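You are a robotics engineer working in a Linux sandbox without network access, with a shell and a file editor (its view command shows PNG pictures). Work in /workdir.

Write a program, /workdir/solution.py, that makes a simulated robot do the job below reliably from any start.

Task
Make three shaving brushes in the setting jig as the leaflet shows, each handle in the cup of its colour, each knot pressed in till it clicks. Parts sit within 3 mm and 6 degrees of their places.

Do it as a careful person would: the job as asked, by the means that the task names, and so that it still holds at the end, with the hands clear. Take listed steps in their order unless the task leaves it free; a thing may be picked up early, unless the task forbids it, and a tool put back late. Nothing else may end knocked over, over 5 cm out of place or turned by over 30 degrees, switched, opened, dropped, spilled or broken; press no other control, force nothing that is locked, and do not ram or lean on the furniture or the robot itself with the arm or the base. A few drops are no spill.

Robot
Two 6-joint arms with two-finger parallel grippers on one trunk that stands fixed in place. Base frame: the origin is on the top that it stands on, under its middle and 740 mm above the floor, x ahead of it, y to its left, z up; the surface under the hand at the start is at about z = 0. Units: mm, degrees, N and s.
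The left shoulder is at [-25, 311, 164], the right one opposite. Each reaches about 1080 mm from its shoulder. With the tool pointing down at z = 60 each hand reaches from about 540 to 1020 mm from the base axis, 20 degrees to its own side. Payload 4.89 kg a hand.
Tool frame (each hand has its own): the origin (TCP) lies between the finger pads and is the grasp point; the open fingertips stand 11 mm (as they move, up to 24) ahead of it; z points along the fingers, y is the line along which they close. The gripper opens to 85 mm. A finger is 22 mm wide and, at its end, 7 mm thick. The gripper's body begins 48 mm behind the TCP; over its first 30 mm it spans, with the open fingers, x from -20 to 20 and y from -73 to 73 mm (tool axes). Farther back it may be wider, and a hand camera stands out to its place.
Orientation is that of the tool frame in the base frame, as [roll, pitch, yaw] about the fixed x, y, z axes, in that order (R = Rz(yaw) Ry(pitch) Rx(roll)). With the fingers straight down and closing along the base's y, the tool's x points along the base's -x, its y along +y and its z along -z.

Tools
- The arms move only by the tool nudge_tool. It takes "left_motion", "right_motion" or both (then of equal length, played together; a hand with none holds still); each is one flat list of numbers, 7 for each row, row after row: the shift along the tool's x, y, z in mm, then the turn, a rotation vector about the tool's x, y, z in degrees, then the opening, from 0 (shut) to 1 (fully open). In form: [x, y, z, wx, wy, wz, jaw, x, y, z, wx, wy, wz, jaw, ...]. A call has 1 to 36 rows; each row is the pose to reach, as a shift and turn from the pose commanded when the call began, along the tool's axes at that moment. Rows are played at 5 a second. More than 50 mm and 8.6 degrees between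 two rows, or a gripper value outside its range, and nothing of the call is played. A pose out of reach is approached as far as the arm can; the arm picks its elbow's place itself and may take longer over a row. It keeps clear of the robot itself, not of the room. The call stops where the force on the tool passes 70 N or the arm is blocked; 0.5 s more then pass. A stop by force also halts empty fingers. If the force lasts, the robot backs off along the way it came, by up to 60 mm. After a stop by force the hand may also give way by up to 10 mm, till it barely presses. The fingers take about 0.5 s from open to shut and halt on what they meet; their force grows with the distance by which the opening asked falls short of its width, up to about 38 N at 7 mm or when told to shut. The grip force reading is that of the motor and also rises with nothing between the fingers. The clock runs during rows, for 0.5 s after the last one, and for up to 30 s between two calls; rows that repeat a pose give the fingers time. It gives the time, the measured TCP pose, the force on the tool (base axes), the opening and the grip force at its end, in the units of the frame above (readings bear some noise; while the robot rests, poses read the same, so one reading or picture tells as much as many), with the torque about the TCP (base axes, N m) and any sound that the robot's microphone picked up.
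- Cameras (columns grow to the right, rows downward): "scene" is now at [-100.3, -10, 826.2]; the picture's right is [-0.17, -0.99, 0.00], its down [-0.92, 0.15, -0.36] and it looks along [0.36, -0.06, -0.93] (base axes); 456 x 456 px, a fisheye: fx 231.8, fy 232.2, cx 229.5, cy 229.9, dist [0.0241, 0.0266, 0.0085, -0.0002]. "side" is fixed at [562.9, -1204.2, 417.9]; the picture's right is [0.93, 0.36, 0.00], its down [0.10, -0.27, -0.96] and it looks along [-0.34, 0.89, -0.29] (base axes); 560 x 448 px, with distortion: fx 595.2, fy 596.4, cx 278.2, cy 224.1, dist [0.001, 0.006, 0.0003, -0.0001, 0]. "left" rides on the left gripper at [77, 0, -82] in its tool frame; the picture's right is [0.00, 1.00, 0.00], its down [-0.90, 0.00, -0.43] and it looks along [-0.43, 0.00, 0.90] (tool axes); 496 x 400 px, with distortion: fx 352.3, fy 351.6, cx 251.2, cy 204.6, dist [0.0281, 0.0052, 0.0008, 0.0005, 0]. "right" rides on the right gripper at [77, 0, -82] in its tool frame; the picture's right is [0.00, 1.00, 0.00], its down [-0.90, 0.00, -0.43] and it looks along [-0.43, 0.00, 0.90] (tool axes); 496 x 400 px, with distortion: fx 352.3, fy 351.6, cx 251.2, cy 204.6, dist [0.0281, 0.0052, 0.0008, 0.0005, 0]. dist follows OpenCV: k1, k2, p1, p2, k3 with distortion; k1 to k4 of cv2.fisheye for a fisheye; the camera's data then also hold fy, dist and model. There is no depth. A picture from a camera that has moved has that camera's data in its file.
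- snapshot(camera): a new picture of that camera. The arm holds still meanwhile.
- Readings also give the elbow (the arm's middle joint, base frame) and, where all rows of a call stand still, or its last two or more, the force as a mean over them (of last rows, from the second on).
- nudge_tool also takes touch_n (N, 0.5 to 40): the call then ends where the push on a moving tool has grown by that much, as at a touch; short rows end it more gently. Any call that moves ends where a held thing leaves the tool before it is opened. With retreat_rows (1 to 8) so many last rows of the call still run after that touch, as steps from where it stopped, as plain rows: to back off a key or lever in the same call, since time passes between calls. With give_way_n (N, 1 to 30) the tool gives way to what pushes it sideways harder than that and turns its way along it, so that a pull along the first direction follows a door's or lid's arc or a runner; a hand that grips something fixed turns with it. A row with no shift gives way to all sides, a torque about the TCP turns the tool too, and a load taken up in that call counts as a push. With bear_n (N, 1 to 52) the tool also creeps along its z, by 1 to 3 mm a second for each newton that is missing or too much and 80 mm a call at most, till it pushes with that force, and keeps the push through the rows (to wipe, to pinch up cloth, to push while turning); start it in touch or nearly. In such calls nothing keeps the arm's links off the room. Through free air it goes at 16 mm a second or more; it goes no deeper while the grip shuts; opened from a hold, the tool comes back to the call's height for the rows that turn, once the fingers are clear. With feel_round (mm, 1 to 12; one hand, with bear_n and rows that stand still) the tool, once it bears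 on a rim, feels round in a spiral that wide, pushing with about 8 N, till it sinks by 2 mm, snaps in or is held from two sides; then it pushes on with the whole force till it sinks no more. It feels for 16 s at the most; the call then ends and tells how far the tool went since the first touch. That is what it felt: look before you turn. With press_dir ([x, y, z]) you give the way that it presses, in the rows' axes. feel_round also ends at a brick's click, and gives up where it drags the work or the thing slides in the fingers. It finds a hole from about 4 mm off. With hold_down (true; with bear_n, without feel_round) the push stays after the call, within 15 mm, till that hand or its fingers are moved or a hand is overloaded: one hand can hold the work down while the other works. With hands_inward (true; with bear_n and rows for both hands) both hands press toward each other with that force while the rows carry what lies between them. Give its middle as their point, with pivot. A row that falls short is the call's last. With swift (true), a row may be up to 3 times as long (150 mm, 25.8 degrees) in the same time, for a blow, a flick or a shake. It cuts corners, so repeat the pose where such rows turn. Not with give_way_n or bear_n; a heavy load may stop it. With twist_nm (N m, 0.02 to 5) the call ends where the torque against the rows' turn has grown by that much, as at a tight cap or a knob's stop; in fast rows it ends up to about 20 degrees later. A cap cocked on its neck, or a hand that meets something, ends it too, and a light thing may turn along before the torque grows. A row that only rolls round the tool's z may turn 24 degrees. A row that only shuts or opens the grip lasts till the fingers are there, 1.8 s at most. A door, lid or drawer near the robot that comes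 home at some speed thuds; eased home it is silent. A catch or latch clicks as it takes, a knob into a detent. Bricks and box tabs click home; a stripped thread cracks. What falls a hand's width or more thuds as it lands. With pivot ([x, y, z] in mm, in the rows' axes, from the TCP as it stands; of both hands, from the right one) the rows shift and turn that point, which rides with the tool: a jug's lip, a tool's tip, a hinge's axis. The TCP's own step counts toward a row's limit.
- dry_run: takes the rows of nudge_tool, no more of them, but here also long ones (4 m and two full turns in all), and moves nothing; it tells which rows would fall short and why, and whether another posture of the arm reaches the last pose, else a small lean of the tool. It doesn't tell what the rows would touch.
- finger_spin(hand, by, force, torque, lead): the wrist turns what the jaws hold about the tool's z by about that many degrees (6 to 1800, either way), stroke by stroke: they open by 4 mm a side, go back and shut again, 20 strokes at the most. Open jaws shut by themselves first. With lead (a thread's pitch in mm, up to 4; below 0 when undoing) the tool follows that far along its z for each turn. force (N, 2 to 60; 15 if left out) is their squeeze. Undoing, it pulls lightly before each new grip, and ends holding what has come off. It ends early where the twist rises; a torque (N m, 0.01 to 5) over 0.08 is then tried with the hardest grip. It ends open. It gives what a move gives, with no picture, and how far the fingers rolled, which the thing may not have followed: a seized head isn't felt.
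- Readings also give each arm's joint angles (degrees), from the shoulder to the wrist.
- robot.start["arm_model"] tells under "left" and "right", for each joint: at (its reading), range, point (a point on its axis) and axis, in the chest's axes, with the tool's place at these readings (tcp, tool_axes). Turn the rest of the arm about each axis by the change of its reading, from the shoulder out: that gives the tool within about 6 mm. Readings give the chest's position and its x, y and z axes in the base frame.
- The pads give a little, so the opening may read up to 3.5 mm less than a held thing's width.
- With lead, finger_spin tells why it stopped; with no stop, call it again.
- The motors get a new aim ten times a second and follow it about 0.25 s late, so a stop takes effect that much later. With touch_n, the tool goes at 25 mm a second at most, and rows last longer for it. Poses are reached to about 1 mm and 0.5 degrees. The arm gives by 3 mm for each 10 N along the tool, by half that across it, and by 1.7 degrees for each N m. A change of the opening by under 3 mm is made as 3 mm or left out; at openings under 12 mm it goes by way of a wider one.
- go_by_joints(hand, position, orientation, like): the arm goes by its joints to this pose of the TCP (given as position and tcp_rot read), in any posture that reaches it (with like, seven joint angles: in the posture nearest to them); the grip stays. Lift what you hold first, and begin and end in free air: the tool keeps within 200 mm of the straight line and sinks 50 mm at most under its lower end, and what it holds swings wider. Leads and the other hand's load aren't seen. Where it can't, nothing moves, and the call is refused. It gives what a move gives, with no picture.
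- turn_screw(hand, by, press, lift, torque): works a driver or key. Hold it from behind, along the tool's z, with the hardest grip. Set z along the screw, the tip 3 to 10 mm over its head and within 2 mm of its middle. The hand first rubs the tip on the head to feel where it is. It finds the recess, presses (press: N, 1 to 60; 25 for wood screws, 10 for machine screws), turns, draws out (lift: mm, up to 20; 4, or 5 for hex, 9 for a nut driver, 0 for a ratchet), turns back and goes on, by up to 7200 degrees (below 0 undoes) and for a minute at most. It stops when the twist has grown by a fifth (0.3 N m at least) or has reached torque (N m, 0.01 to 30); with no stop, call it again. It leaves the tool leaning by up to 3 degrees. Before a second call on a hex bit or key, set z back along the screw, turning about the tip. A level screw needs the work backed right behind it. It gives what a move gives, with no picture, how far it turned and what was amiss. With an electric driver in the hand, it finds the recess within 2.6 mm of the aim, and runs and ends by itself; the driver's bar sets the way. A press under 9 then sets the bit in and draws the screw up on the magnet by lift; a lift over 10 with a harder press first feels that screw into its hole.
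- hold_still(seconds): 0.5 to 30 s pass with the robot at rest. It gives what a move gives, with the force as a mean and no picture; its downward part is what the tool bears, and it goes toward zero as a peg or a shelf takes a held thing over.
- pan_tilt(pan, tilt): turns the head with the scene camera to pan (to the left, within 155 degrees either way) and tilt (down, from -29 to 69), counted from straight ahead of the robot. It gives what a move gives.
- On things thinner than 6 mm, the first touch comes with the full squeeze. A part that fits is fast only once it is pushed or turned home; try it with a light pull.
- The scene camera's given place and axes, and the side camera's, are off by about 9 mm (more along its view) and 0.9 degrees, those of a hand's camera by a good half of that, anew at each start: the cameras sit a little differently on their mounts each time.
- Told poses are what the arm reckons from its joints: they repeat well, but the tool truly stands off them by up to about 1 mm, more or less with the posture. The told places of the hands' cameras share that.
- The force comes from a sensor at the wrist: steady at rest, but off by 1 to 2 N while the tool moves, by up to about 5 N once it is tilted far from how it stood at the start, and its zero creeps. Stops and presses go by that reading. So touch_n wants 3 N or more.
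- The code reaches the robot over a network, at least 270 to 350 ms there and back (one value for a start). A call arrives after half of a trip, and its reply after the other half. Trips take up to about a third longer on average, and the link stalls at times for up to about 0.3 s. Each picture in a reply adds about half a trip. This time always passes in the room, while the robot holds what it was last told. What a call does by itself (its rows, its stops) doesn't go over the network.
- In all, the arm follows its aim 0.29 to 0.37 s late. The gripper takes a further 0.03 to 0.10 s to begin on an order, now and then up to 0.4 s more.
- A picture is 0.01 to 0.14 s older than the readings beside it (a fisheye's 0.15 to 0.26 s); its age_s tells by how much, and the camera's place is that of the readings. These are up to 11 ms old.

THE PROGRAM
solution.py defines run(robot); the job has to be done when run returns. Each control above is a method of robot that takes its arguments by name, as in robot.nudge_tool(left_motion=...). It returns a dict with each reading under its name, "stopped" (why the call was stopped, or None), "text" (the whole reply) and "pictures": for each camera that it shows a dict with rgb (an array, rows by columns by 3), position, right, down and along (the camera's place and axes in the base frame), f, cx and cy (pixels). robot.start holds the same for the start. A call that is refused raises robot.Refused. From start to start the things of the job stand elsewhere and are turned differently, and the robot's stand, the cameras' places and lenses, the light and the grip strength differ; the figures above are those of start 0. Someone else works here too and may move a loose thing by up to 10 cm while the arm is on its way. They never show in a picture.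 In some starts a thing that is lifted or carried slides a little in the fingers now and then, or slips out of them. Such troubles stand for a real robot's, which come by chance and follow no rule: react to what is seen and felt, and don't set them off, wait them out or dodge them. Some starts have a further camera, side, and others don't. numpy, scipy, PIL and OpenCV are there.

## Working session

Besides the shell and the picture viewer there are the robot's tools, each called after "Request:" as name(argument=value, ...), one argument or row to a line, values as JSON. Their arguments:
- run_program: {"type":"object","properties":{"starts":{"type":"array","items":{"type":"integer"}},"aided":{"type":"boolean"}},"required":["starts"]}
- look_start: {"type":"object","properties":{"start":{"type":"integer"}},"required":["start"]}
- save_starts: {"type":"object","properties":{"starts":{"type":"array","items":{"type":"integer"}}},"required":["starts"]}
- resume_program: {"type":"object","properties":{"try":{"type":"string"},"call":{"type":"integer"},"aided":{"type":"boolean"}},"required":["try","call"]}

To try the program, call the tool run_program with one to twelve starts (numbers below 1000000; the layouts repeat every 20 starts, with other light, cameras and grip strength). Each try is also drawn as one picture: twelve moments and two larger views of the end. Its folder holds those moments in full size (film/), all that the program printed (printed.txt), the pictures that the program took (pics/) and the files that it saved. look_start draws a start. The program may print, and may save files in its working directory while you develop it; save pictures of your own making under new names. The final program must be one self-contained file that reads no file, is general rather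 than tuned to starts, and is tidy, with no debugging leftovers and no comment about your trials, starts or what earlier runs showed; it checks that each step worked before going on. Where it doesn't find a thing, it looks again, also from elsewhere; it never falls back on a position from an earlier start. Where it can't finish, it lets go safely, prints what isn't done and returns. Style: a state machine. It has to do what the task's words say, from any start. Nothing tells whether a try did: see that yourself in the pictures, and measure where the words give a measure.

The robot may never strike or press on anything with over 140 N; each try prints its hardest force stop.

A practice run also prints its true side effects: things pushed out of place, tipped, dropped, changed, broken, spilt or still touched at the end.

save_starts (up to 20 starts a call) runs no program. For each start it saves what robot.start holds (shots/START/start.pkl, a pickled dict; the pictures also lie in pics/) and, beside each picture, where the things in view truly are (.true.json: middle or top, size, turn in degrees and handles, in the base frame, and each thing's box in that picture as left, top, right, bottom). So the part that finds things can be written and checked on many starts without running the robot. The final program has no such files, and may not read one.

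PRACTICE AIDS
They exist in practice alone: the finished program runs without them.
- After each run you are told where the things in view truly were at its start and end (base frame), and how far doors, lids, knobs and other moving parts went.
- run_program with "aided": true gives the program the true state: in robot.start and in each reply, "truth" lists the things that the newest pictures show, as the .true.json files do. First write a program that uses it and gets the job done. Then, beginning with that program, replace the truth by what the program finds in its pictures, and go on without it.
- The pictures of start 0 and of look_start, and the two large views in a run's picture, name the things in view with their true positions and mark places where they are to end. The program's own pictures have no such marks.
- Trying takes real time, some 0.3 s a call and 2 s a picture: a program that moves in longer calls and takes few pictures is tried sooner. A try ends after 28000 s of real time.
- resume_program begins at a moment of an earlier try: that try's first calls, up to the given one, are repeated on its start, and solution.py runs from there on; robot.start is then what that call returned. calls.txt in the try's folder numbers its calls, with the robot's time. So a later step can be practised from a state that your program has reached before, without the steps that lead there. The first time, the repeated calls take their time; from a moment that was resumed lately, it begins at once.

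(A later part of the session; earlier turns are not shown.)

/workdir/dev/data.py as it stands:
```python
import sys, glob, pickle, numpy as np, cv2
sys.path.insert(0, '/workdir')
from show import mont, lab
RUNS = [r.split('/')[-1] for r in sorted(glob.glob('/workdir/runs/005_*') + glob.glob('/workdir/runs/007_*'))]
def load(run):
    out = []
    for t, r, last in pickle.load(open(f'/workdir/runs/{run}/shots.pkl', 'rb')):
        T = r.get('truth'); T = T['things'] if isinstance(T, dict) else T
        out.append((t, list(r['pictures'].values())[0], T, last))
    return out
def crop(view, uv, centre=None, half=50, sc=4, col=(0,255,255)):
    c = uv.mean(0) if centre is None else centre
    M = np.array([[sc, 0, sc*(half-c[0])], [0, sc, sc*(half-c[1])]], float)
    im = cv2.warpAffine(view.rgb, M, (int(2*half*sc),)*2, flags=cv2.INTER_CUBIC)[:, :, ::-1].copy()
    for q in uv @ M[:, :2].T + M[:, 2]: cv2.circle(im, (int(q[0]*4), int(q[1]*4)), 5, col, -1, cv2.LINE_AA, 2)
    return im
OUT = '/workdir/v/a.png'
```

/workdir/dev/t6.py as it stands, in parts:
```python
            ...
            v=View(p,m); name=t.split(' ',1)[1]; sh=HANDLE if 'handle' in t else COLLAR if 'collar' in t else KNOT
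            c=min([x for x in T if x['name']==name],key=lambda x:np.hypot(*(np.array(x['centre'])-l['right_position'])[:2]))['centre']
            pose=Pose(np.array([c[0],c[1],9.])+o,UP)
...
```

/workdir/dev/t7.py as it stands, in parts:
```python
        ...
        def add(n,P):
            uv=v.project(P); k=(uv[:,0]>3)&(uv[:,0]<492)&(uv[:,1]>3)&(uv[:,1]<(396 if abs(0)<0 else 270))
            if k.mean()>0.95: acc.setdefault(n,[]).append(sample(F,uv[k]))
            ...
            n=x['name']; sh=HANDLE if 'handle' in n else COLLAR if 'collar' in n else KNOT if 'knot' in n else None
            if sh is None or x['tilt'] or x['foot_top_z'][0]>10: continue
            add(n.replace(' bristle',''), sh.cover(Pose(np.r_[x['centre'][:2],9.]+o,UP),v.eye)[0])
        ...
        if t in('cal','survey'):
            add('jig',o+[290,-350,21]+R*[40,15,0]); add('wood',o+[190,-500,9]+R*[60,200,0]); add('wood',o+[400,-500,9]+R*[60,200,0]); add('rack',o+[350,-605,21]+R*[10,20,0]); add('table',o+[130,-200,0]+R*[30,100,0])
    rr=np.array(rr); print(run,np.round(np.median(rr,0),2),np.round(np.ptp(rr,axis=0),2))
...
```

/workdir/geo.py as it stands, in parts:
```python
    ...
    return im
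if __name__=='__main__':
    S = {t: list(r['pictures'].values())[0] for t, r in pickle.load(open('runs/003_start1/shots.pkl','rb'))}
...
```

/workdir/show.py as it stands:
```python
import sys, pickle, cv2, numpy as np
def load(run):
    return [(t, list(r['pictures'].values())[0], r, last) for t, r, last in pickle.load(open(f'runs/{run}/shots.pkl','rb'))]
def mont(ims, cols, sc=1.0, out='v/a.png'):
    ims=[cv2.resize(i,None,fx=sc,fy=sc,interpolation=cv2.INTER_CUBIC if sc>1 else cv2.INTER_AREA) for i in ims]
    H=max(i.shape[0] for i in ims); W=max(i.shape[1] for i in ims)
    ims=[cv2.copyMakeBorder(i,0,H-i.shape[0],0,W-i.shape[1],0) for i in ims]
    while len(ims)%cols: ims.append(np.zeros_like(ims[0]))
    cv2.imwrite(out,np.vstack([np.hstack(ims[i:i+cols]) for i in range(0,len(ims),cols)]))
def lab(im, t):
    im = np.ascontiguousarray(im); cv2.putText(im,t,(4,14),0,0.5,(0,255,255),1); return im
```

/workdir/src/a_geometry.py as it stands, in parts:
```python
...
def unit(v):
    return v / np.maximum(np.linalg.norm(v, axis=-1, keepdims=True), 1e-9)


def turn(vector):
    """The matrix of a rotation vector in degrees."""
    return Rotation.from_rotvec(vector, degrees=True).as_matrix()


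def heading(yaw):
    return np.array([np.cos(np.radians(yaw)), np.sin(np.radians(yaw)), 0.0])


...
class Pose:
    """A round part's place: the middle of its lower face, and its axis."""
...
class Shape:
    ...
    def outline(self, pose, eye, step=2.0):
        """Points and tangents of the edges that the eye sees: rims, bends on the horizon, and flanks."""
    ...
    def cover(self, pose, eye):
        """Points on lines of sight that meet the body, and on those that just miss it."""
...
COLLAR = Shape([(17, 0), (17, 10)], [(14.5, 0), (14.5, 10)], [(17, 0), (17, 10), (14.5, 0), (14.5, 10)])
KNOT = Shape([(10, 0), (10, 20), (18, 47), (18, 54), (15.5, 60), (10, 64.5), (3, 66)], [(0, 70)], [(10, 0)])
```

View /workdir/v/a.png

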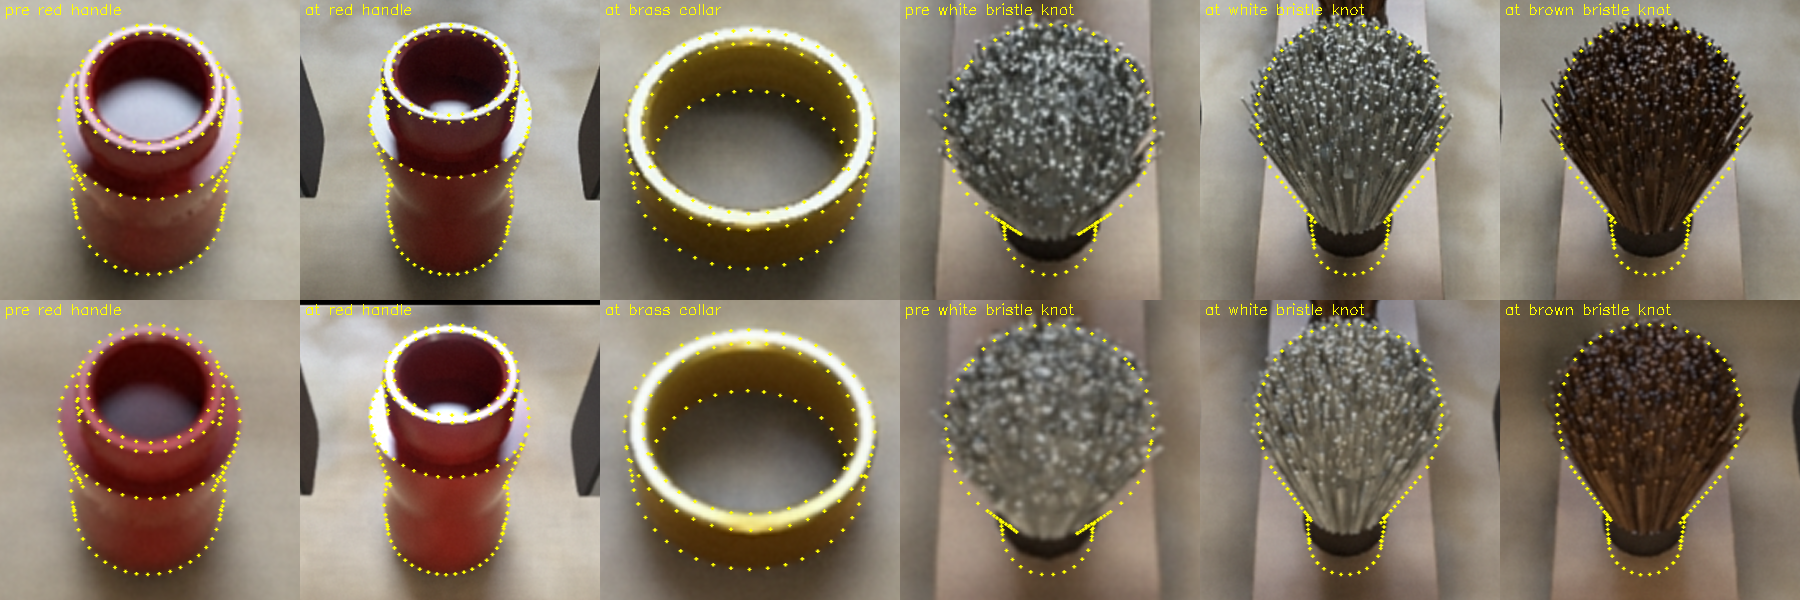

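```bash
cd /workdir/dev && sed -i "s/(396 if abs(0)<0 else 270)/396/; /import matplotlib/,\$d; s/add('table',o+\[130,-200,0\]+R\*\[30,100,0\])/add('table',o+[145,-230,0]+R*[20,100,0]) if t=='survey' else 0/" t7.py && sed -i "s/(10, 0), (10, 20), (18, 47), (18, 54)/(10, 0), (10, 20), (8.8, 20.01), (18, 47), (18.3, 54)/" ../src/a_geometry.py && python t7.py >/dev/null && python t8.py
```

```text
white knot    30 [-0.7  -0.11 -0.13  0.06] [-0.46 -0.06 -0.08  0.13] [-0.28 -0.01 -0.01  0.21] [0.06 0.13 0.21]
brown knot    61 [-1.51  0.19  0.08  0.06] [-1.35  0.23  0.14  0.15] [-1.    0.29  0.24  0.27] [0.06 0.15 0.27]
black knot    35 [-1.98 -0.16 -0.3   0.09] [-1.69 -0.1  -0.23  0.2 ] [-1.39 -0.03 -0.14  0.38] [0.09 0.2  0.38]
rack          39 [-0.63  0.07 -0.02  0.  ] [-0.31  0.11  0.06  0.01] [-0.14  0.15  0.13  0.01] [0.   0.01 0.01]
jig           108 [ 0.09 -0.23 -0.29  0.  ] [ 0.18 -0.17 -0.24  0.  ] [ 0.44 -0.15 -0.21  0.01] [0.   0.   0.01]
wood          153 [-0.25 -0.06 -0.06  0.  ] [ 0.05 -0.01 -0.02  0.  ] [0.33 0.05 0.08 0.01] [0.   0.01 0.01]
black handle  51 [-1.48 -0.14 -0.22  0.02] [-1.16 -0.06 -0.15  0.04] [-0.16  0.02  0.02  0.08] [0.02 0.04 0.08]
brass collar  223 [-1.1  -0.08 -0.1   0.01] [-0.74  0.11  0.49  0.02] [-0.04  0.24  0.86  0.11] [0.01 0.03 0.11]
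red handle    42 [-1.26  0.33 -0.12  0.01] [-0.88  0.85 -0.05  0.02] [-0.57  1.07  0.04  0.04] [0.01 0.02 0.04]
green handle  38 [-1.04 -0.85  0.08  0.01] [-0.87 -0.55  0.14  0.02] [-0.58 -0.22  0.22  0.06] [0.01 0.02 0.06]
black cup     84 [-1.04 -0.2  -0.31  0.01] [-0.65 -0.15 -0.25  0.02] [-0.34 -0.13 -0.23  0.04] [0.01 0.02 0.04]
red cup       84 [-0.47  0.32 -0.22  0.01] [-0.35  0.56 -0.2   0.01] [-0.17  0.72 -0.18  0.03] [0.01 0.01 0.03]
green cup     84 [-0.7  -0.74 -0.05  0.01] [-0.34 -0.57  0.01  0.02] [-0.16 -0.41  0.05  0.03] [0.01 0.02 0.03]
table         3 [-0.36 -0.25 -0.17  0.  ] [-0.23 -0.24 -0.16  0.  ] [-0.2  -0.24 -0.16  0.  ] [0. 0. 0.]
```

View /workdir/v/a.png

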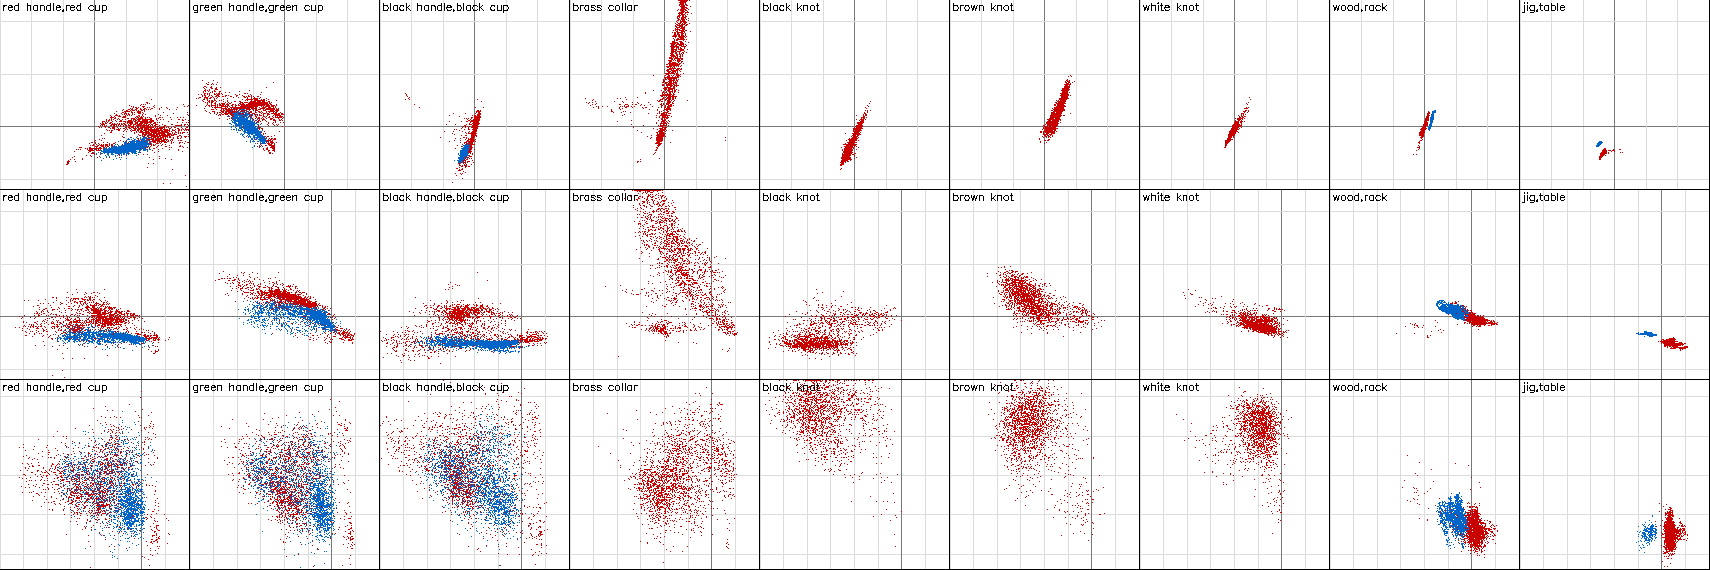

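```bash
cd /workdir/src && cat > b_sight.py <<'E'


def ramp(x, low, high):
    return np.clip((x - low) / (high - low), 0, 1)


def sample(image, pixels):
    """The image's values at rows of pixel positions; zero outside it."""
    return cv2.remap(image, np.asarray(pixels, np.float32), None, cv2.INTER_LINEAR)


def lattice(*ranges):
    """Moves (shift, then turn) on a grid, from up to six (half width, step) pairs."""
    axes = [np.arange(-(half // step), half // step + 1) * step for half, step in ranges]
    return np.array(list(product(*axes, *[[0.0]] * (6 - len(axes)))))


def moved(pose, move, pivot):
    """The pose after a shift and a turn about the point of its axis at the pivot's height."""
    axis = turn(move[3:]) @ pose.axis
    return Pose(pose.at(pivot) + move[:3] - pivot * axis, axis)


class View:
    """A picture of the hand's camera, with the colour and edge maps that are read from it."""

    def __init__(self, picture, mount, fingers=()):
        self.picture = picture
        self.correct(mount)
        self.clear = np.ones(picture["rgb"].shape[:2], np.float32)
        for corners in fingers:
            cv2.fillConvexPoly(self.clear, cv2.convexHull(self.project(corners).astype(np.int32)), 0)

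    def correct(self, mount):
        """Applies the shift and turn by which the camera sits off its told place."""
        told = np.column_stack([self.picture[name] for name in ("right", "down", "along")])
        self.eye = self.picture["position"] + told @ mount[:3]
        self.axes = told @ turn(mount[3:])

    def project(self, points):
        local = (points - self.eye) @ self.axes
        x, y = (local[..., i] / np.maximum(local[..., 2], 1.0) for i in (0, 1))
        k1, k2, p1, p2, k3 = self.picture["dist"]
        r2 = np.minimum(x * x + y * y, 2.0)
        gain = 1 + r2 * (k1 + r2 * (k2 + r2 * k3))
        u = x * gain + 2 * p1 * x * y + p2 * (r2 + 2 * x * x)
        v = y * gain + 2 * p2 * x * y + p1 * (r2 + 2 * y * y)
        return np.stack([self.picture["f"] * u + self.picture["cx"], self.picture["fy"] * v + self.picture["cy"]], -1)

    def scale(self, point):
        """Pixels to the millimetre at that point."""
        return self.picture["f"] / max((point - self.eye) @ self.axes[:, 2], 30.0)

    def shows(self, shape, pose):
        """The share of the body's outline that lies in the picture, clear of the fingers."""
        return sample(self.clear, self.project(shape.outline(pose, self.eye, 4)[0])[None]).mean()

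    def normals(self, points, tangents):
        along = unit(self.project(points + 0.2 * tangents) - self.project(points))
        return along[:, ::-1] * [-1, 1]

    @cached_property
    def tints(self):
        """Lightness, redness and yellowness against the board, which is the picture's large warm area."""
        r, g, b = cv2.split(np.log(cv2.GaussianBlur(self.picture["rgb"].astype(np.float32), (0, 0), 1.0) + 6))
        tints = np.dstack([(r + g + b) / 3, r - g, g - b])
        low, high = np.percentile(r - b, [60, 90])
        return tints - np.median(tints[(r - b >= low) & (r - b <= high)], axis=0)

    @cached_property
    def cues(self):
        """For each material, how much each pixel looks like it, from 0 to 1."""
        light, red, yellow = cv2.split(self.tints)
        grey = np.log(self.picture["rgb"].astype(np.float32).mean(2) + 6)
        grain = cv2.medianBlur(cv2.blur(np.abs(grey - cv2.medianBlur(grey, 5)), (3, 3)), 5)
        bristle = ramp(cv2.morphologyEx(grain, cv2.MORPH_OPEN, np.ones((7, 7))), 0.015, 0.04)
        cues = {
            "red": ramp(red - yellow, 0.25, 0.45) * ramp(red, 0.05, 0.2),
            "green": ramp(yellow - red, 0.15, 0.35) * ramp(-red, 0.15, 0.3),
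            "black": ramp(-light, 0.25, 0.7) * ramp(-np.abs(red), -0.35, -0.2) * ramp(-yellow, -0.25, -0.1),
            "brass": ramp(yellow, 0.12, 0.3) * ramp(yellow - red, 0.05, 0.2) * ramp(red, -0.15, -0.05),
            "bristle": bristle,
        }
        return {name: cue * self.clear for name, cue in cues.items()}

    @cached_property
    def edges(self):
        """The colour gradient's strength, and its direction as a doubled angle of that length."""
        image = cv2.GaussianBlur(np.sqrt(self.picture["rgb"].astype(np.float32) / 255), (0, 0), 0.8)
        image += 1.5 * (image - image.mean(2, keepdims=True))
        gx, gy = cv2.Sobel(image, -1, 1, 0) / 8, cv2.Sobel(image, -1, 0, 1) / 8
        maps = [gx * gx + gy * gy, gx * gx - gy * gy, 2 * gx * gy]
        return np.dstack([m.sum(2) * self.clear for m in maps])

    @cached_property
    def lines(self):
        """The edges' directions, of length 1 wherever the edge is distinct."""
        return self.edges[..., 1:] / (self.edges[..., :1] + 0.025 ** 2)


def doubled(normals):
    x, y = normals.T
    return np.column_stack([x * x - y * y, 2 * x * y])


def search(view, shape, cue, pose, moves, pivot=0.0, blur=0.8):
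    """The best of the moves of a pose, and how well edges and material agree with it there."""
    centre, turns = pose.at(pivot), turn(moves[:, 3:]).transpose(0, 2, 1)

    def read(image, points):
        return sample(image, view.project((points - centre) @ turns + centre + moves[:, None, :3]))

    points, tangents = shape.outline(pose, view.eye, 3)
    inside, outside = shape.cover(pose, view.eye)
    lines = cv2.GaussianBlur(view.lines, (0, 0), max(blur * view.scale(centre), 0.3))
    edges = (read(lines, points) * doubled(view.normals(points, tangents))).sum(2).mean(1)
    material = read(view.cues[cue], inside[::2]).mean(1) - read(view.cues[cue], outside[::2]).mean(1)
    best = np.argmax(2 * edges + material)
    return moved(pose, moves[best], pivot), edges[best], material[best]


def edge_offsets(view, pixels, normals, reach):
    """How far along each normal the nearest strong edge lies, and how distinct it is."""
    steps = np.arange(-reach - 1, reach + 1.01, 0.5)
    edges = sample(view.edges, pixels[:, None] + steps[:, None] * normals[:, None])
    strength = np.sqrt(np.maximum((edges[..., 1:] * doubled(normals)[:, None]).sum(2), 0))
    before, here, after = strength[:, :-2], strength[:, 1:-1], strength[:, 2:]
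    peaks = here * (here >= before) * (here > after)
    pick = np.arange(len(peaks)), (peaks * np.exp(-0.7 * (steps[1:-1] / reach) ** 2)).argmax(1)
    bend = np.minimum(before[pick] - 2 * here[pick] + after[pick], -1e-9)
    offsets = steps[1:-1][pick[1]] + 0.25 * np.clip((before[pick] - after[pick]) / bend, -1, 1)
    return offsets, peaks[pick] ** 2 / (peaks[pick] ** 2 + 0.03 ** 2)


def fit(views, shape, pose, slack, pivot=0.0, expected=None):
    """Draws the outline onto the views' edges; the rows of slack are the likely moves from the expected pose."""
    expected = expected or pose
    gone = np.r_[pose.at(pivot) - expected.at(pivot), np.degrees(np.cross(expected.axis, pose.axis))]
    amounts = np.linalg.lstsq(slack.T, gone, rcond=None)[0]
    for reach in (2.0, 1.5, 1.0, 0.7, 0.7):
        pose = moved(expected, amounts @ slack, pivot)
        slopes, offsets, weights, widths = [], [], [], []
        for view in views:
            points, tangents = shape.outline(pose, view.eye)
            pixels, normals = view.project(points), view.normals(points, tangents)
            width = max(reach * view.scale(pose.foot), 1.5)
            offset, weight = edge_offsets(view, pixels, normals, width)
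            shifts = slack[:, None, :3] + np.cross(np.radians(slack[:, None, 3:]), points - pose.at(pivot))
            slopes.append(((view.project(points + 0.01 * shifts) - pixels) * normals).sum(2).T * 100)
            offsets.append(offset)
            weights.append(weight * 60 / len(points))
            widths.append(np.full(len(points), width / 3))
        slopes, offsets, weights, widths = map(np.concatenate, (slopes, offsets, weights, widths))
        step = np.zeros(len(slack))
        for _ in range(4):
            weighted = slopes.T * weights / (1 + ((offsets - slopes @ step) / widths) ** 2)
            step = np.linalg.solve(weighted @ slopes + np.eye(len(slack)), weighted @ offsets - amounts)
        amounts = amounts + step
    return moved(expected, amounts @ slack, pivot)


def patches(view, cue, height, most=6):
    """The middles of the clearest patches of a material, as points at that height."""
    steps = np.arange(-500, 500, 4.0)
    plane = view.eye * FLAT + height * UP + steps[:, None, None] * heading(0) + steps[:, None] * heading(90)
    density = cv2.GaussianBlur(sample(view.cues[cue], view.project(plane)), (0, 0), 3)
    peaks = (density >= cv2.dilate(density, np.ones((11, 11)))) & (density > 0.03)
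    return plane[peaks][np.argsort(-density[peaks])[:most]]
E
cd ../dev && cat > mod.py <<'E'
import sys, pickle
for f in ('a_geometry','b_sight'): exec(open(f'/workdir/src/{f}.py').read())
from data import *
res = pickle.load(open('/workdir/dev/cal.pkl','rb'))
def offset(run): return (res[run][1]-[[310,-300,21],[310,-380,21],[310,-460,21.]]).mean(0)*[1,1,0]
def tool(l): return np.array(l['right_position']), Rotation.from_euler('xyz',l['right_tcp_rot'],degrees=True).as_matrix()
def finger_boxes(gap):
    h=gap/2; tip=np.interp(gap,[0,34,64,85],[24,23,18,11])
    out=[]
    for s in(1,-1):
        out+= [np.array(list(product((-11,11),(s*h,s*(h+9)),(-20,tip))),float), np.array(list(product((-14,14),(s*(h+6),s*(h+24)),(-45,tip-24))),float), np.array(list(product((-20,20),(s*0,s*(h+32)),(-60,-40))),float)]
    return out
def mkview(run,p,l,mask=True):
    P,R=tool(l); return View(p,res[run][0],[P+b@R.T for b in finger_boxes(l['right_finger_gap'])] if mask else [])
E
cat > t9.py <<'E'
from mod import *
ims=[]
for run,tags in [('007_start14',('pre red handle','standoff red handle')),('007_start13',('lost','final')),('007_start18',('survey','pre brown bristle knot')),('005_start3',('final','pre brass collar'))]:
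    S=load(run)
    for tg in tags:
        t,p,T,l=[s for s in S if s[0]==tg][-1]; v=mkview(run,p,l); c=v.cues
        a=(p['rgb'][...,::-1]*(0.75+0.25*v.clear[...,None])).astype(np.uint8); a[cv2.Canny(v.clear.astype(np.uint8)*255,50,50)>0]=(255,255,0)
        b=sum(c[n][...,None]*np.array(k) for n,k in dict(red=(0,0,255),green=(0,255,0),black=(110,110,110),brass=(0,255,255),bristle=(255,0,0)).items())
        ims+=[lab(a[::-1,::-1],run+tg),np.clip(b,0,255).astype(np.uint8)[::-1,::-1]]
mont(ims,4,0.72,OUT)
E
python t9.py
```

```text
(no output)
```

View /workdir/v/a.png

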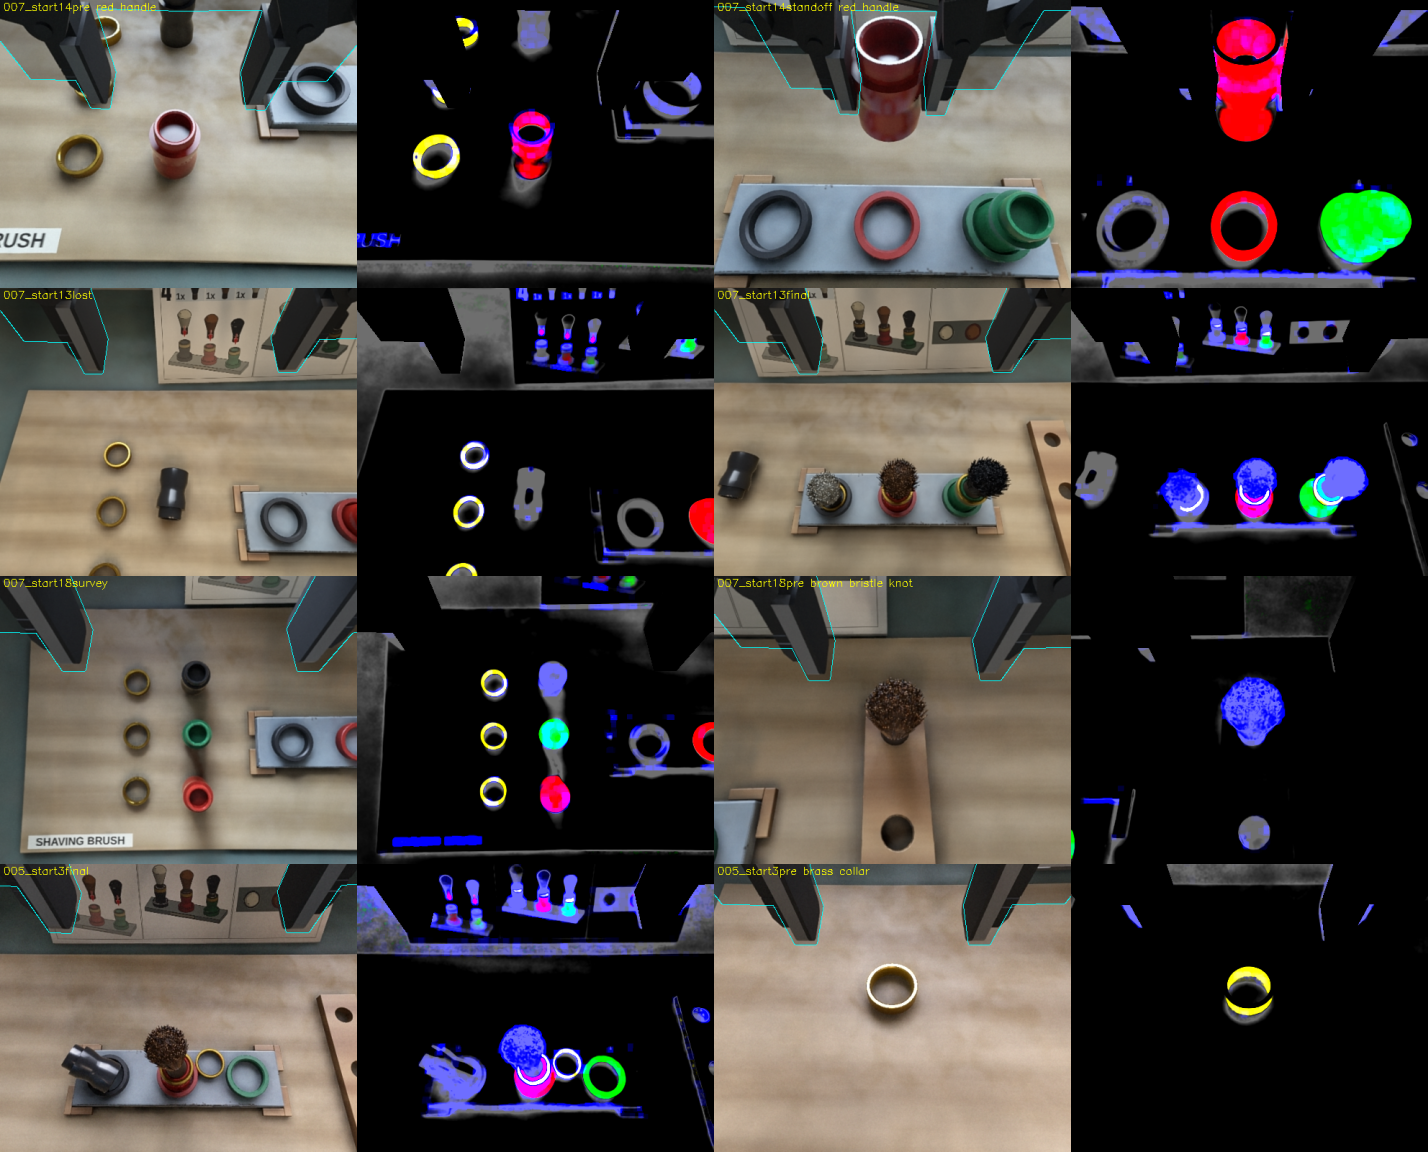

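```bash
cd /workdir/dev && cat > t10.py <<'E'
from mod import *
run='007_start14'; S=load(run); ims=[]
for tg in ('standoff brass collar','done red handle','pre red handle','survey'):
    t,p,T,l=[s for s in S if s[0]==tg][0]; v=mkview(run,p,l); P,R=tool(l); s=5
    y=np.arange(0,85,1/s); z=np.arange(-55,30,1/s)
    Q=P+(np.array([11,0,0])+y[None,:,None]*np.array([0,1,0])+z[:,None,None]*np.array([0,0,1]))@R.T
    im=sample(p['rgb'],v.project(Q))[...,::-1]; im=(255*(im/255)**.55).astype(np.uint8)
    for a in range(0,85,10): cv2.line(im,(a*s,0),(a*s,999),(255,255,0)); cv2.putText(im,str(a),(a*s+2,420),0,.35,(0,0,255))
    for a in range(-50,30,10): cv2.line(im,(0,(a+55)*s),(999,(a+55)*s),(255,255,0)); cv2.putText(im,str(a),(395,(a+55)*s-2),0,.35,(0,0,255))
    ims.append(lab(im,str(l['right_finger_gap'])))
mont(ims,4,1,OUT)
E
python t10.py
```

```text
(no output)
```

View /workdir/v/a.png

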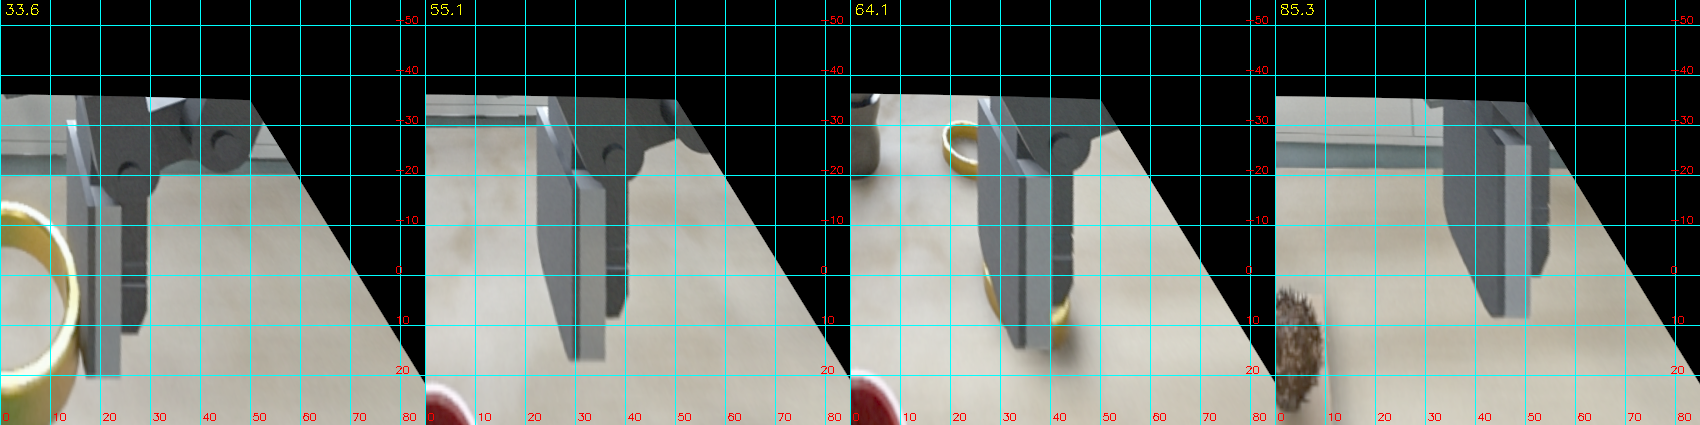

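```bash
cd /workdir/src && python - <<'E'
s=open('b_sight.py').read()
old=s[s.index("        bristle = ramp("):s.index("        return {name: cue * self.clear")]
new='''        cues = {
            "red": ramp(red - yellow, 0.25, 0.45) * ramp(red, 0.05, 0.2),
            "green": ramp(yellow - red, 0.15, 0.35) * ramp(-red, 0.15, 0.3),
            "black": ramp(-light, 0.25, 0.7) * ramp(-np.abs(red), -0.35, -0.2) * ramp(-yellow, -0.25, -0.1),
            "brass": ramp(yellow, 0.12, 0.3) * ramp(yellow - red, 0.05, 0.2) * ramp(red, -0.15, -0.05),
        }
        cues["bristle"] = ramp(grain, 0.02, 0.05) * (1 - np.maximum(cues["red"], cues["green"]))
'''
s=s.replace(old,new)
s=s.replace('''        grain = cv2.medianBlur(cv2.blur(np.abs(grey - cv2.medianBlur(grey, 5)), (3, 3)), 5)
''','''        grain = cv2.medianBlur(cv2.blur(np.abs(grey - cv2.medianBlur(grey, 5)), (3, 3)), 5)
        grain = cv2.morphologyEx(grain, cv2.MORPH_OPEN, np.ones((7, 7)))
''')
s+='''

STILL = np.zeros((1, 6))
SLIDE = np.eye(6)[:2] * 10
SLIDE_AND_YAW = np.eye(6)[[0, 1, 5]] * 10


def rests(shape, point, lying):
    """The poses in which a body can rest with its middle over a point of a level surface."""
    if not lying:
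        return [Pose(point, UP)]
    rise = 0.16 if shape is KNOT else 0.0
    axes = [unit(heading(yaw) + rise * UP) for yaw in range(0, 360, 20)]
    return [Pose(point + shape.outer[0, 0] * UP - shape.height / 2 * axis * FLAT, axis) for axis in axes]


def locate(view, shape, cue, poses, reach):
    """The best match near any of the poses, on their level, with its edge and material scores."""
    moves = lattice((reach, 2.0), (reach, 2.0))
    pose, *_ = max((search(view, shape, cue, pose, moves) for pose in poses), key=lambda r: 2 * r[1] + r[2])
    pose = fit([view], shape, pose, SLIDE if pose.tilt < 1 else SLIDE_AND_YAW, shape.height / 2)
    return search(view, shape, cue, pose, STILL, blur=0)
'''
open('b_sight.py','w').write(s)
s=open('../dev/mod.py').read()
i=s.index("        out+="); j=s.index("    return out")
s=s[:i]+"        out+=[np.array(list(product((-11,11),(s*h,s*(h+w)),(-60,tip-d))),float) for w,d in ((8,1),(13,10),(38,42))]\n"+s[j:]
open('../dev/mod.py','w').write(s)
E
cd ../dev && cat > t11.py <<'E'
from mod import *
import time
from multiprocessing import Pool
K={'red handle':(HANDLE,'red'),'green handle':(HANDLE,'green'),'black handle':(HANDLE,'black'),'brass collar':(COLLAR,'brass'),'knot':(KNOT,'bristle')}
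def one(run):
    cv2.setNumThreads(1); o=offset(run); floor=res[run][1][0,2]-12; out=[]
    for i,(t,p,T,l) in enumerate(load(run)):
        if not t.startswith(('survey','pre','final','lost','search')): continue
        v=mkview(run,p,l)
        for name,(sh,cue) in K.items():
            mine=[x for x in T if name in x['name']]; hit=set()
            for spot in patches(v,cue,floor+sh.height/2):
                pose,e,m=locate(v,sh,cue,rests(sh,spot*FLAT+floor*UP,False),20)
                c=pose.at(sh.height/2)-o; d=[np.linalg.norm((c-x['centre'])[:2]) for x in mine]; k=int(np.argmin(d)) if d else None
                ok=bool(d) and d[k]<5 and mine[k]['tilt']==0 and mine[k]['foot_top_z'][0]<10.5
                if ok: hit.add(k)
                out.append((run,i,t,name,ok,e,m,(c-mine[k]['centre'])[:2] if ok else c,v.shows(sh,pose)))
            for k,x in enumerate(mine):
                if k not in hit and x['tilt']==0 and x['foot_top_z'][0]<10.5:
                    s=v.shows(sh,Pose(np.r_[x['centre'][:2],floor]+o,UP))
                    if s>0.9: out.append((run,i,t,name,None,0,0,x['centre'],s))
    return out
if __name__=='__main__':
    t0=time.time(); R=sum(Pool(2).map(one,RUNS),[]); pickle.dump(R,open('r11.pkl','wb')); print(time.time()-t0)
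    np.set_printoptions(precision=2,suppress=True,linewidth=200)
    for name in K:
        A=[r for r in R if r[3]==name and r[8]>0.9]; good=[r for r in A if r[4]]; bad=[r for r in A if r[4] is False]
        G=np.array([r[5:7] for r in good]); print(name,len(good),'miss',sum(r[4] is None for r in A),'e',np.percentile(G[:,0],[0,2,10,50]),'m',np.percentile(G[:,1],[0,2,10,50]),'sum',np.percentile(G@[2,1],[0,2,10,50]))
        for tg in('survey','pre '+name.replace('knot','')):
            E=np.array([r[7] for r in good if r[2].startswith(tg) and (name!='knot' or tg=='survey' or 'knot' in r[2])]); print('   ',tg,'err mean',E.mean(0),'sd',E.std(0),'max',np.abs(E).max(0))
        for r in sorted(bad,key=lambda r:-2*r[5]-r[6])[:5]: print('    bad',r[0],r[1],r[2],np.array(r[5:7]),np.round(r[7]))
        for r in [r for r in A if r[4] is None][:4]: print('    miss',r[0],r[1],r[2],r[7])
E
python t11.py
```

```text
66.01083421707153
red handle 60 miss 0 e [0.69 0.69 0.74 0.82] m [0.46 0.49 0.53 0.92] sum [1.9  1.92 2.02 2.56]
    survey err mean [-0.89 -0.37] sd [0.45 0.65] max [1.81 1.38]
    pre red handle err mean [-0.11 -0.05] sd [0.35 0.28] max [0.77 0.76]
green handle 43 miss 0 e [0.72 0.73 0.74 0.79] m [0.37 0.4  0.44 0.87] sum [1.87 1.88 1.95 2.39]
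    survey err mean [-0.28 -0.08] sd [0.49 0.49] max [1.8  1.33]
    pre green handle err mean [-0.06  0.  ] sd [0.3  0.22] max [0.61 0.53]
    bad 005_start2 67 final [0.72 0.42] [ 312. -465.   36.]
    bad 005_start1 67 final [0.68 0.42] [ 312. -464.   37.]
    bad 007_start17 66 final [0.41 0.38] [ 308. -455.   37.]
    bad 007_start9 66 final [0.59 0.03] [ 311. -464.   36.]
    bad 007_start10 66 final [0.42 0.37] [ 309. -455.   36.]
black handle 68 miss 0 e [0.62 0.63 0.66 0.78] m [0.1  0.12 0.35 0.62] sum [1.36 1.44 1.63 2.17]
    survey err mean [-0.02  0.33] sd [0.73 0.65] max [1.91 1.64]
    pre black handle err mean [-0.03  0.03] sd [0.24 0.2 ] max [0.47 0.65]
    bad 007_start14 66 final [0.38 0.35] [ 310. -304.   36.]
brass collar 269 miss 0 e [0.66 0.77 0.84 0.88] m [0.29 0.38 0.43 0.76] sum [1.88 2.04 2.15 2.51]
    survey err mean [-0.46  0.14] sd [0.54 0.52] max [2.2  1.51]
    pre brass collar err mean [0.03 0.11] sd [0.81 0.46] max [3.65 1.49]
    bad 005_start3 65 final [0.92 0.77] [ 327. -420.   13.]
    bad 005_start1 67 final [0.87 0.66] [ 289. -419.   14.]
    bad 005_start8 66 final [0.83 0.64] [ 317. -423.   14.]
    bad 005_start2 67 final [0.81 0.53] [ 320. -423.   14.]
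    bad 005_start7 66 final [0.82 0.5 ] [ 321. -422.   14.]
knot 155 miss 0 e [-0.03  0.07  0.28  0.5 ] m [0.59 0.68 0.72 0.8 ] sum [0.65 0.84 1.35 1.78]
    survey err mean [-0.3  -0.13] sd [1.25 1.43] max [3.06 2.81]
    pre  err mean [ 0.55 -0.05] sd [1.04 0.91] max [2.71 4.38]
    bad 005_start6 66 final [0.55 0.48] [ 311. -381.   42.]
    bad 007_start9 66 final [0.57 0.44] [ 311. -380.   42.]
    bad 005_start1 67 final [0.59 0.38] [ 312. -381.   42.]
    bad 005_start7 66 final [0.52 0.44] [ 313. -380.   42.]
    bad 007_start11 66 final [0.55 0.39] [ 307. -380.   42.]
```

```bash
cd /workdir/dev && cat > t12.py <<'E'
from mod import *
from multiprocessing import Pool
def kind(t): return (HANDLE,t.split()[1],43) if 'handle' in t else (COLLAR,'brass',5) if 'collar' in t else (KNOT,'bristle',54)
def held(v,sh,cue,exp,R,pivot):
    B=np.kron(np.eye(2),R).T
    moves=lattice((0,1),(1.5,1.5),(12,1.5),(12,2),(9,3))+[0,0,6,0,0,0] if sh is KNOT else lattice((1.5,1.5),(0,1),(15,1.5),(3,3),(9,3))+[0,0,9,0,0,0]
    pose,e,m=search(v,sh,cue,exp,moves@B,pivot)
    slack=(np.diag([.7,.7,3,6,4,0] if sh is KNOT else [.7,.5,5,2,3,0])@B)[:5]
    pose=fit([v],sh,pose,slack,pivot,exp)
    return search(v,sh,cue,pose,STILL,blur=0)
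def one(run):
    cv2.setNumThreads(1); o=offset(run); floor=res[run][1][0,2]-12; out=[]
    for i,(t,p,T,l) in enumerate(load(run)):
        if t.startswith('pre'):
            sh,cue,pivot=kind(t); v=mkview(run,p,l); P,R=tool(l)
            p0,e,m=locate(v,sh,cue,[Pose(P*FLAT+floor*UP,UP)],8); pre=p0.foot-o-np.round(P)
        if t.startswith('at '):
            v=mkview(run,p,l); P,R=tool(l); p1=locate(v,sh,cue,[p0],4)[0]; rel=Pose(R.T@(p1.foot-P),R.T@UP)
            free=fit([v],sh,p1,np.eye(6)[:3]*10)
            x=min([x for x in T if x['name']==t[3:]],key=lambda x:np.hypot(*(x['centre']-P)[:2]))
            out.append((run,i,t,'at',np.r_[(p0.foot-o-x['centre'])[:2],(p1.foot-o-x['centre'])[:2],free.foot-p1.foot],None,None))
        if t.startswith(('lift','standoff','over')) and l['right_finger_gap']>33:
            v=mkview(run,p,l); P,R=tool(l); exp=Pose(P+R@rel.foot,R@rel.axis)
            pose,e,m=held(v,sh,cue,exp,R,pivot)
            x=min([x for x in T if x['name']==t.split(' ',1)[1]],key=lambda x:np.linalg.norm(x['centre']-P))
            c=np.array(x['centre'])+o+[0,0,floor-9]
            out.append((run,i,t,t.split()[0],np.r_[pose.at(sh.height/2)-c,pose.foot-exp.foot,pose.axis[:2]*57.3,x['tilt'],e,m],pose,c-exp.at(sh.height/2)))
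    return out
if __name__=='__main__':
    R=sum(Pool(2).map(one,RUNS),[]); pickle.dump(R,open('r12.pkl','wb'))
    np.set_printoptions(precision=2,suppress=True,linewidth=200)
    for n in ('red handle','green handle','black handle','collar','white','brown','black bristle'):
        A=np.array([r[4] for r in R if n in r[2] and r[3]=='at']); print(n,'AT  pre-xy, at-xy, free-xyz  mean',A.mean(0),'sd',A.std(0))
        for tg in('standoff','over'):
            A=np.array([r[4] for r in R if n in r[2] and r[3]==tg and r[4][8]==0 and np.abs(r[6]).max()<1.6]); print('   ',tg,len(A),'foot-exp,tilt mean',A[:,3:8].mean(0),'sd',A[:,3:8].std(0),'max',np.abs(A[:,3:8]).max(0),'e,m min',A[:,9:].min(0))
    for r in R:
        if r[3]=='standoff' and (r[4][8]>1 or np.abs(r[6]).max()>2): print(r[0],r[2][9:18],'err',np.round(r[4][:3],1),'foot',np.round(r[4][3:6],1),'tilt',np.round(r[4][6:9],1),r[4][9:])
E
python t12.py
```

```text
red handle AT  pre-xy, at-xy, free-xyz  mean [-0.12 -0.03  0.17 -0.05 -0.23 -0.    0.26] sd [0.33 0.25 0.3  0.21 0.48 0.04 0.55]
    standoff 18 foot-exp,tilt mean [ 0.17  0.1  -0.19 -0.15  0.1 ] sd [0.45 0.41 0.5  0.14 0.15] max [1.19 0.94 1.3  0.32 0.42] e,m min [0.56 0.71]
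    over 18 foot-exp,tilt mean [ 0.13  0.04 -0.15 -0.11  0.13] sd [0.43 0.4  0.46 0.16 0.17] max [1.04 0.69 1.36 0.37 0.4 ] e,m min [0.5 0.5]
green handle AT  pre-xy, at-xy, free-xyz  mean [-0.09 -0.    0.3   0.   -0.46 -0.    0.47] sd [0.28 0.22 0.26 0.23 0.46 0.04 0.48]
    standoff 18 foot-exp,tilt mean [ 0.11 -0.06 -0.32 -0.08  0.18] sd [0.42 0.35 0.37 0.13 0.17] max [1.02 0.62 0.89 0.4  0.46] e,m min [0.51 0.68]
    over 19 foot-exp,tilt mean [-0.07 -0.15 -0.33  0.03  0.21] sd [0.48 0.4  0.46 0.29 0.18] max [1.09 0.94 1.7  1.11 0.52] e,m min [0.49 0.65]
black handle AT  pre-xy, at-xy, free-xyz  mean [-0.03  0.03  0.26  0.05 -0.31 -0.01  0.34] sd [0.24 0.2  0.36 0.23 0.51 0.03 0.58]
    standoff 18 foot-exp,tilt mean [ 0.25 -0.   -0.28 -0.1   0.1 ] sd [0.42 0.46 0.67 0.21 0.23] max [0.87 1.04 1.84 0.62 0.93] e,m min [0.53 0.61]
    over 18 foot-exp,tilt mean [ 0.15 -0.1  -0.5  -0.03  0.1 ] sd [0.36 0.48 0.71 0.39 0.29] max [0.75 1.26 2.15 1.04 1.18] e,m min [0.5  0.53]
collar AT  pre-xy, at-xy, free-xyz  mean [-0.28  0.02  0.29  0.03  0.07 -0.01 -0.11] sd [0.69 0.46 0.29 0.3  0.45 0.03 0.6 ]
    standoff 51 foot-exp,tilt mean [-0.01 -0.   -0.01  0.02  0.16] sd [0.27 0.41 0.49 0.48 0.37] max [0.57 1.1  1.9  1.01 1.06] e,m min [0.73 0.38]
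    over 50 foot-exp,tilt mean [ 0.   -0.11 -0.04  0.01  0.18] sd [0.25 0.45 0.42 0.72 0.43] max [0.59 0.99 1.06 4.24 1.77] e,m min [0.6  0.42]
white AT  pre-xy, at-xy, free-xyz  mean [-0.49 -0.2   1.51  0.04  0.34  0.05 -0.57] sd [0.75 0.45 1.13 0.65 1.01 0.15 1.29]
    standoff 9 foot-exp,tilt mean [-0.49  0.17  0.39  0.64 -0.01] sd [0.8  0.45 1.89 0.95 0.26] max [1.89 1.24 4.58 2.66 0.59] e,m min [0.34 0.68]
    over 8 foot-exp,tilt mean [-1.33  0.73  1.2   1.59 -0.62] sd [1.5  1.16 2.34 1.73 1.07] max [4.49 3.65 5.69 5.15 3.09] e,m min [0.25 0.54]
brown AT  pre-xy, at-xy, free-xyz  mean [ 0.34 -0.29  1.25  0.07  0.16 -0.1  -0.49] sd [0.99 0.55 0.7  0.58 0.99 0.25 0.99]
    standoff 11 foot-exp,tilt mean [-0.47  0.08  0.01  0.64 -0.16] sd [0.77 0.31 1.51 0.87 0.48] max [2.54 0.6  4.01 2.78 1.43] e,m min [0.42 0.68]
    over 11 foot-exp,tilt mean [-1.13  0.05  0.05  1.28  0.15] sd [2.21 0.53 1.88 2.17 0.61] max [7.78 1.33 5.32 7.71 1.78] e,m min [0.36 0.64]
black bristle AT  pre-xy, at-xy, free-xyz  mean [ 0.91 -0.17  1.14 -0.14  0.04  0.08 -0.31] sd [0.97 0.64 0.77 0.54 0.91 0.24 0.94]
    standoff 16 foot-exp,tilt mean [-0.18  0.01 -0.87  0.34 -0.12] sd [0.61 0.27 0.94 0.62 0.32] max [1.58 0.48 2.31 1.97 0.9 ] e,m min [0.37 0.72]
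    over 14 foot-exp,tilt mean [-0.98  0.15  0.02  1.21 -0.15] sd [1.98 0.43 2.03 2.17 0.37] max [7.52 0.87 4.73 8.45 0.95] e,m min [0.42 0.66]
005_start1 white bri err [1.1 0.1 0.2] foot [-1.9  0.9 -0.3] tilt [ 1.9 -0.1  1. ] [0.41 0.76]
005_start1 brown bri err [ 1.8  0.5 -0.4] foot [-1.6 -0.8 -0.8] tilt [1.8 0.3 1. ] [0.42 0.74]
005_start1 black bri err [ 2.6 -0.5 -2. ] foot [-2.4  0.8 -2.9] tilt [ 1.9 -0.5  0. ] [0.51 0.76]
005_start2 brass col err [ 0.  -0.   0.7] foot [ 0.  -0.1 -4.1] tilt [ 0.4 -0.4  0. ] [0.8  0.65]
005_start2 brown bri err [ 1.2  0.3 -0.4] foot [-1.9 -0.2 -0.5] tilt [1.7 0.  0. ] [0.46 0.78]
005_start3 brass col err [-0.1  0.2 -0.2] foot [-0.1 -1.1 -2.5] tilt [-0.1  0.2  0. ] [0.81 0.69]
005_start3 white bri err [ 1.5  0.5 -2.1] foot [ 0.7 -8.8  0.7] tilt [-0.9 10.5  9. ] [0.41 0.77]
005_start3 brown bri err [ 1.8 -0.1 -0.7] foot [-2.1 -0.  -1.1] tilt [ 1.4 -0.1  0. ] [0.52 0.81]
005_start4 white bri err [ 4.   0.1 -4.3] foot [-2.7  0.4 -4.5] tilt [ 2.6 -0.7  0. ] [0.45 0.83]
005_start5 white bri err [ 1.7 -0.2 -0.8] foot [-1.9 -0.7 -1. ] tilt [ 2.1 -0.2  0. ] [0.4  0.79]
005_start7 brown bri err [ 2.5 -0.9 -1.2] foot [-3.   1.2 -1.5] tilt [ 3.4 -1.6  0. ] [0.38 0.75]
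005_start8 brass col err [ 0.4 -0.6 -1.1] foot [ 0.4 -0.2 -5.4] tilt [-0.2  1.7  3. ] [0.83 0.65]
005_start8 brown bri err [ 1.  -0.8 -0.3] foot [ 0.3 -4.7  1.2] tilt [-0.   4.6  6. ] [0.54 0.68]
007_start12 brass col err [ 0.3 -0.   0.3] foot [-0.  -0.7 -1.8] tilt [-1.1  0.7  0. ] [0.76 0.71]
007_start12 white bri err [0.6 0.4 0.1] foot [-0.7  4.6  1.1] tilt [ 0.8 -4.5  5. ] [0.52 0.79]
007_start18 white bri err [ 1.8  0.4 -0.2] foot [-2.1 -0.9  0.2] tilt [2.4 0.6 0. ] [0.41 0.74]
007_start20 white bri err [ 1.5  0.1 -1.1] foot [-1.8 -0.8 -0.8] tilt [2.  0.7 0. ] [0.49 0.79]
007_start9 brass col err [ 0.5  0.2 -0.4] foot [ 0.2 -0.3 -5.3] tilt [0.3 0.3 0. ] [0.83 0.57]
007_start9 white bri err [ 1.9  1.1 -0.8] foot [-2.4 -1.5 -0.6] tilt [2.7 1.4 0. ] [0.47 0.73]
007_start9 black bri err [ 3.2  0.  -5.7] foot [-0.9 -0.2 -5.4] tilt [ 0.6 -0.2  0. ] [0.53 0.7 ]
```

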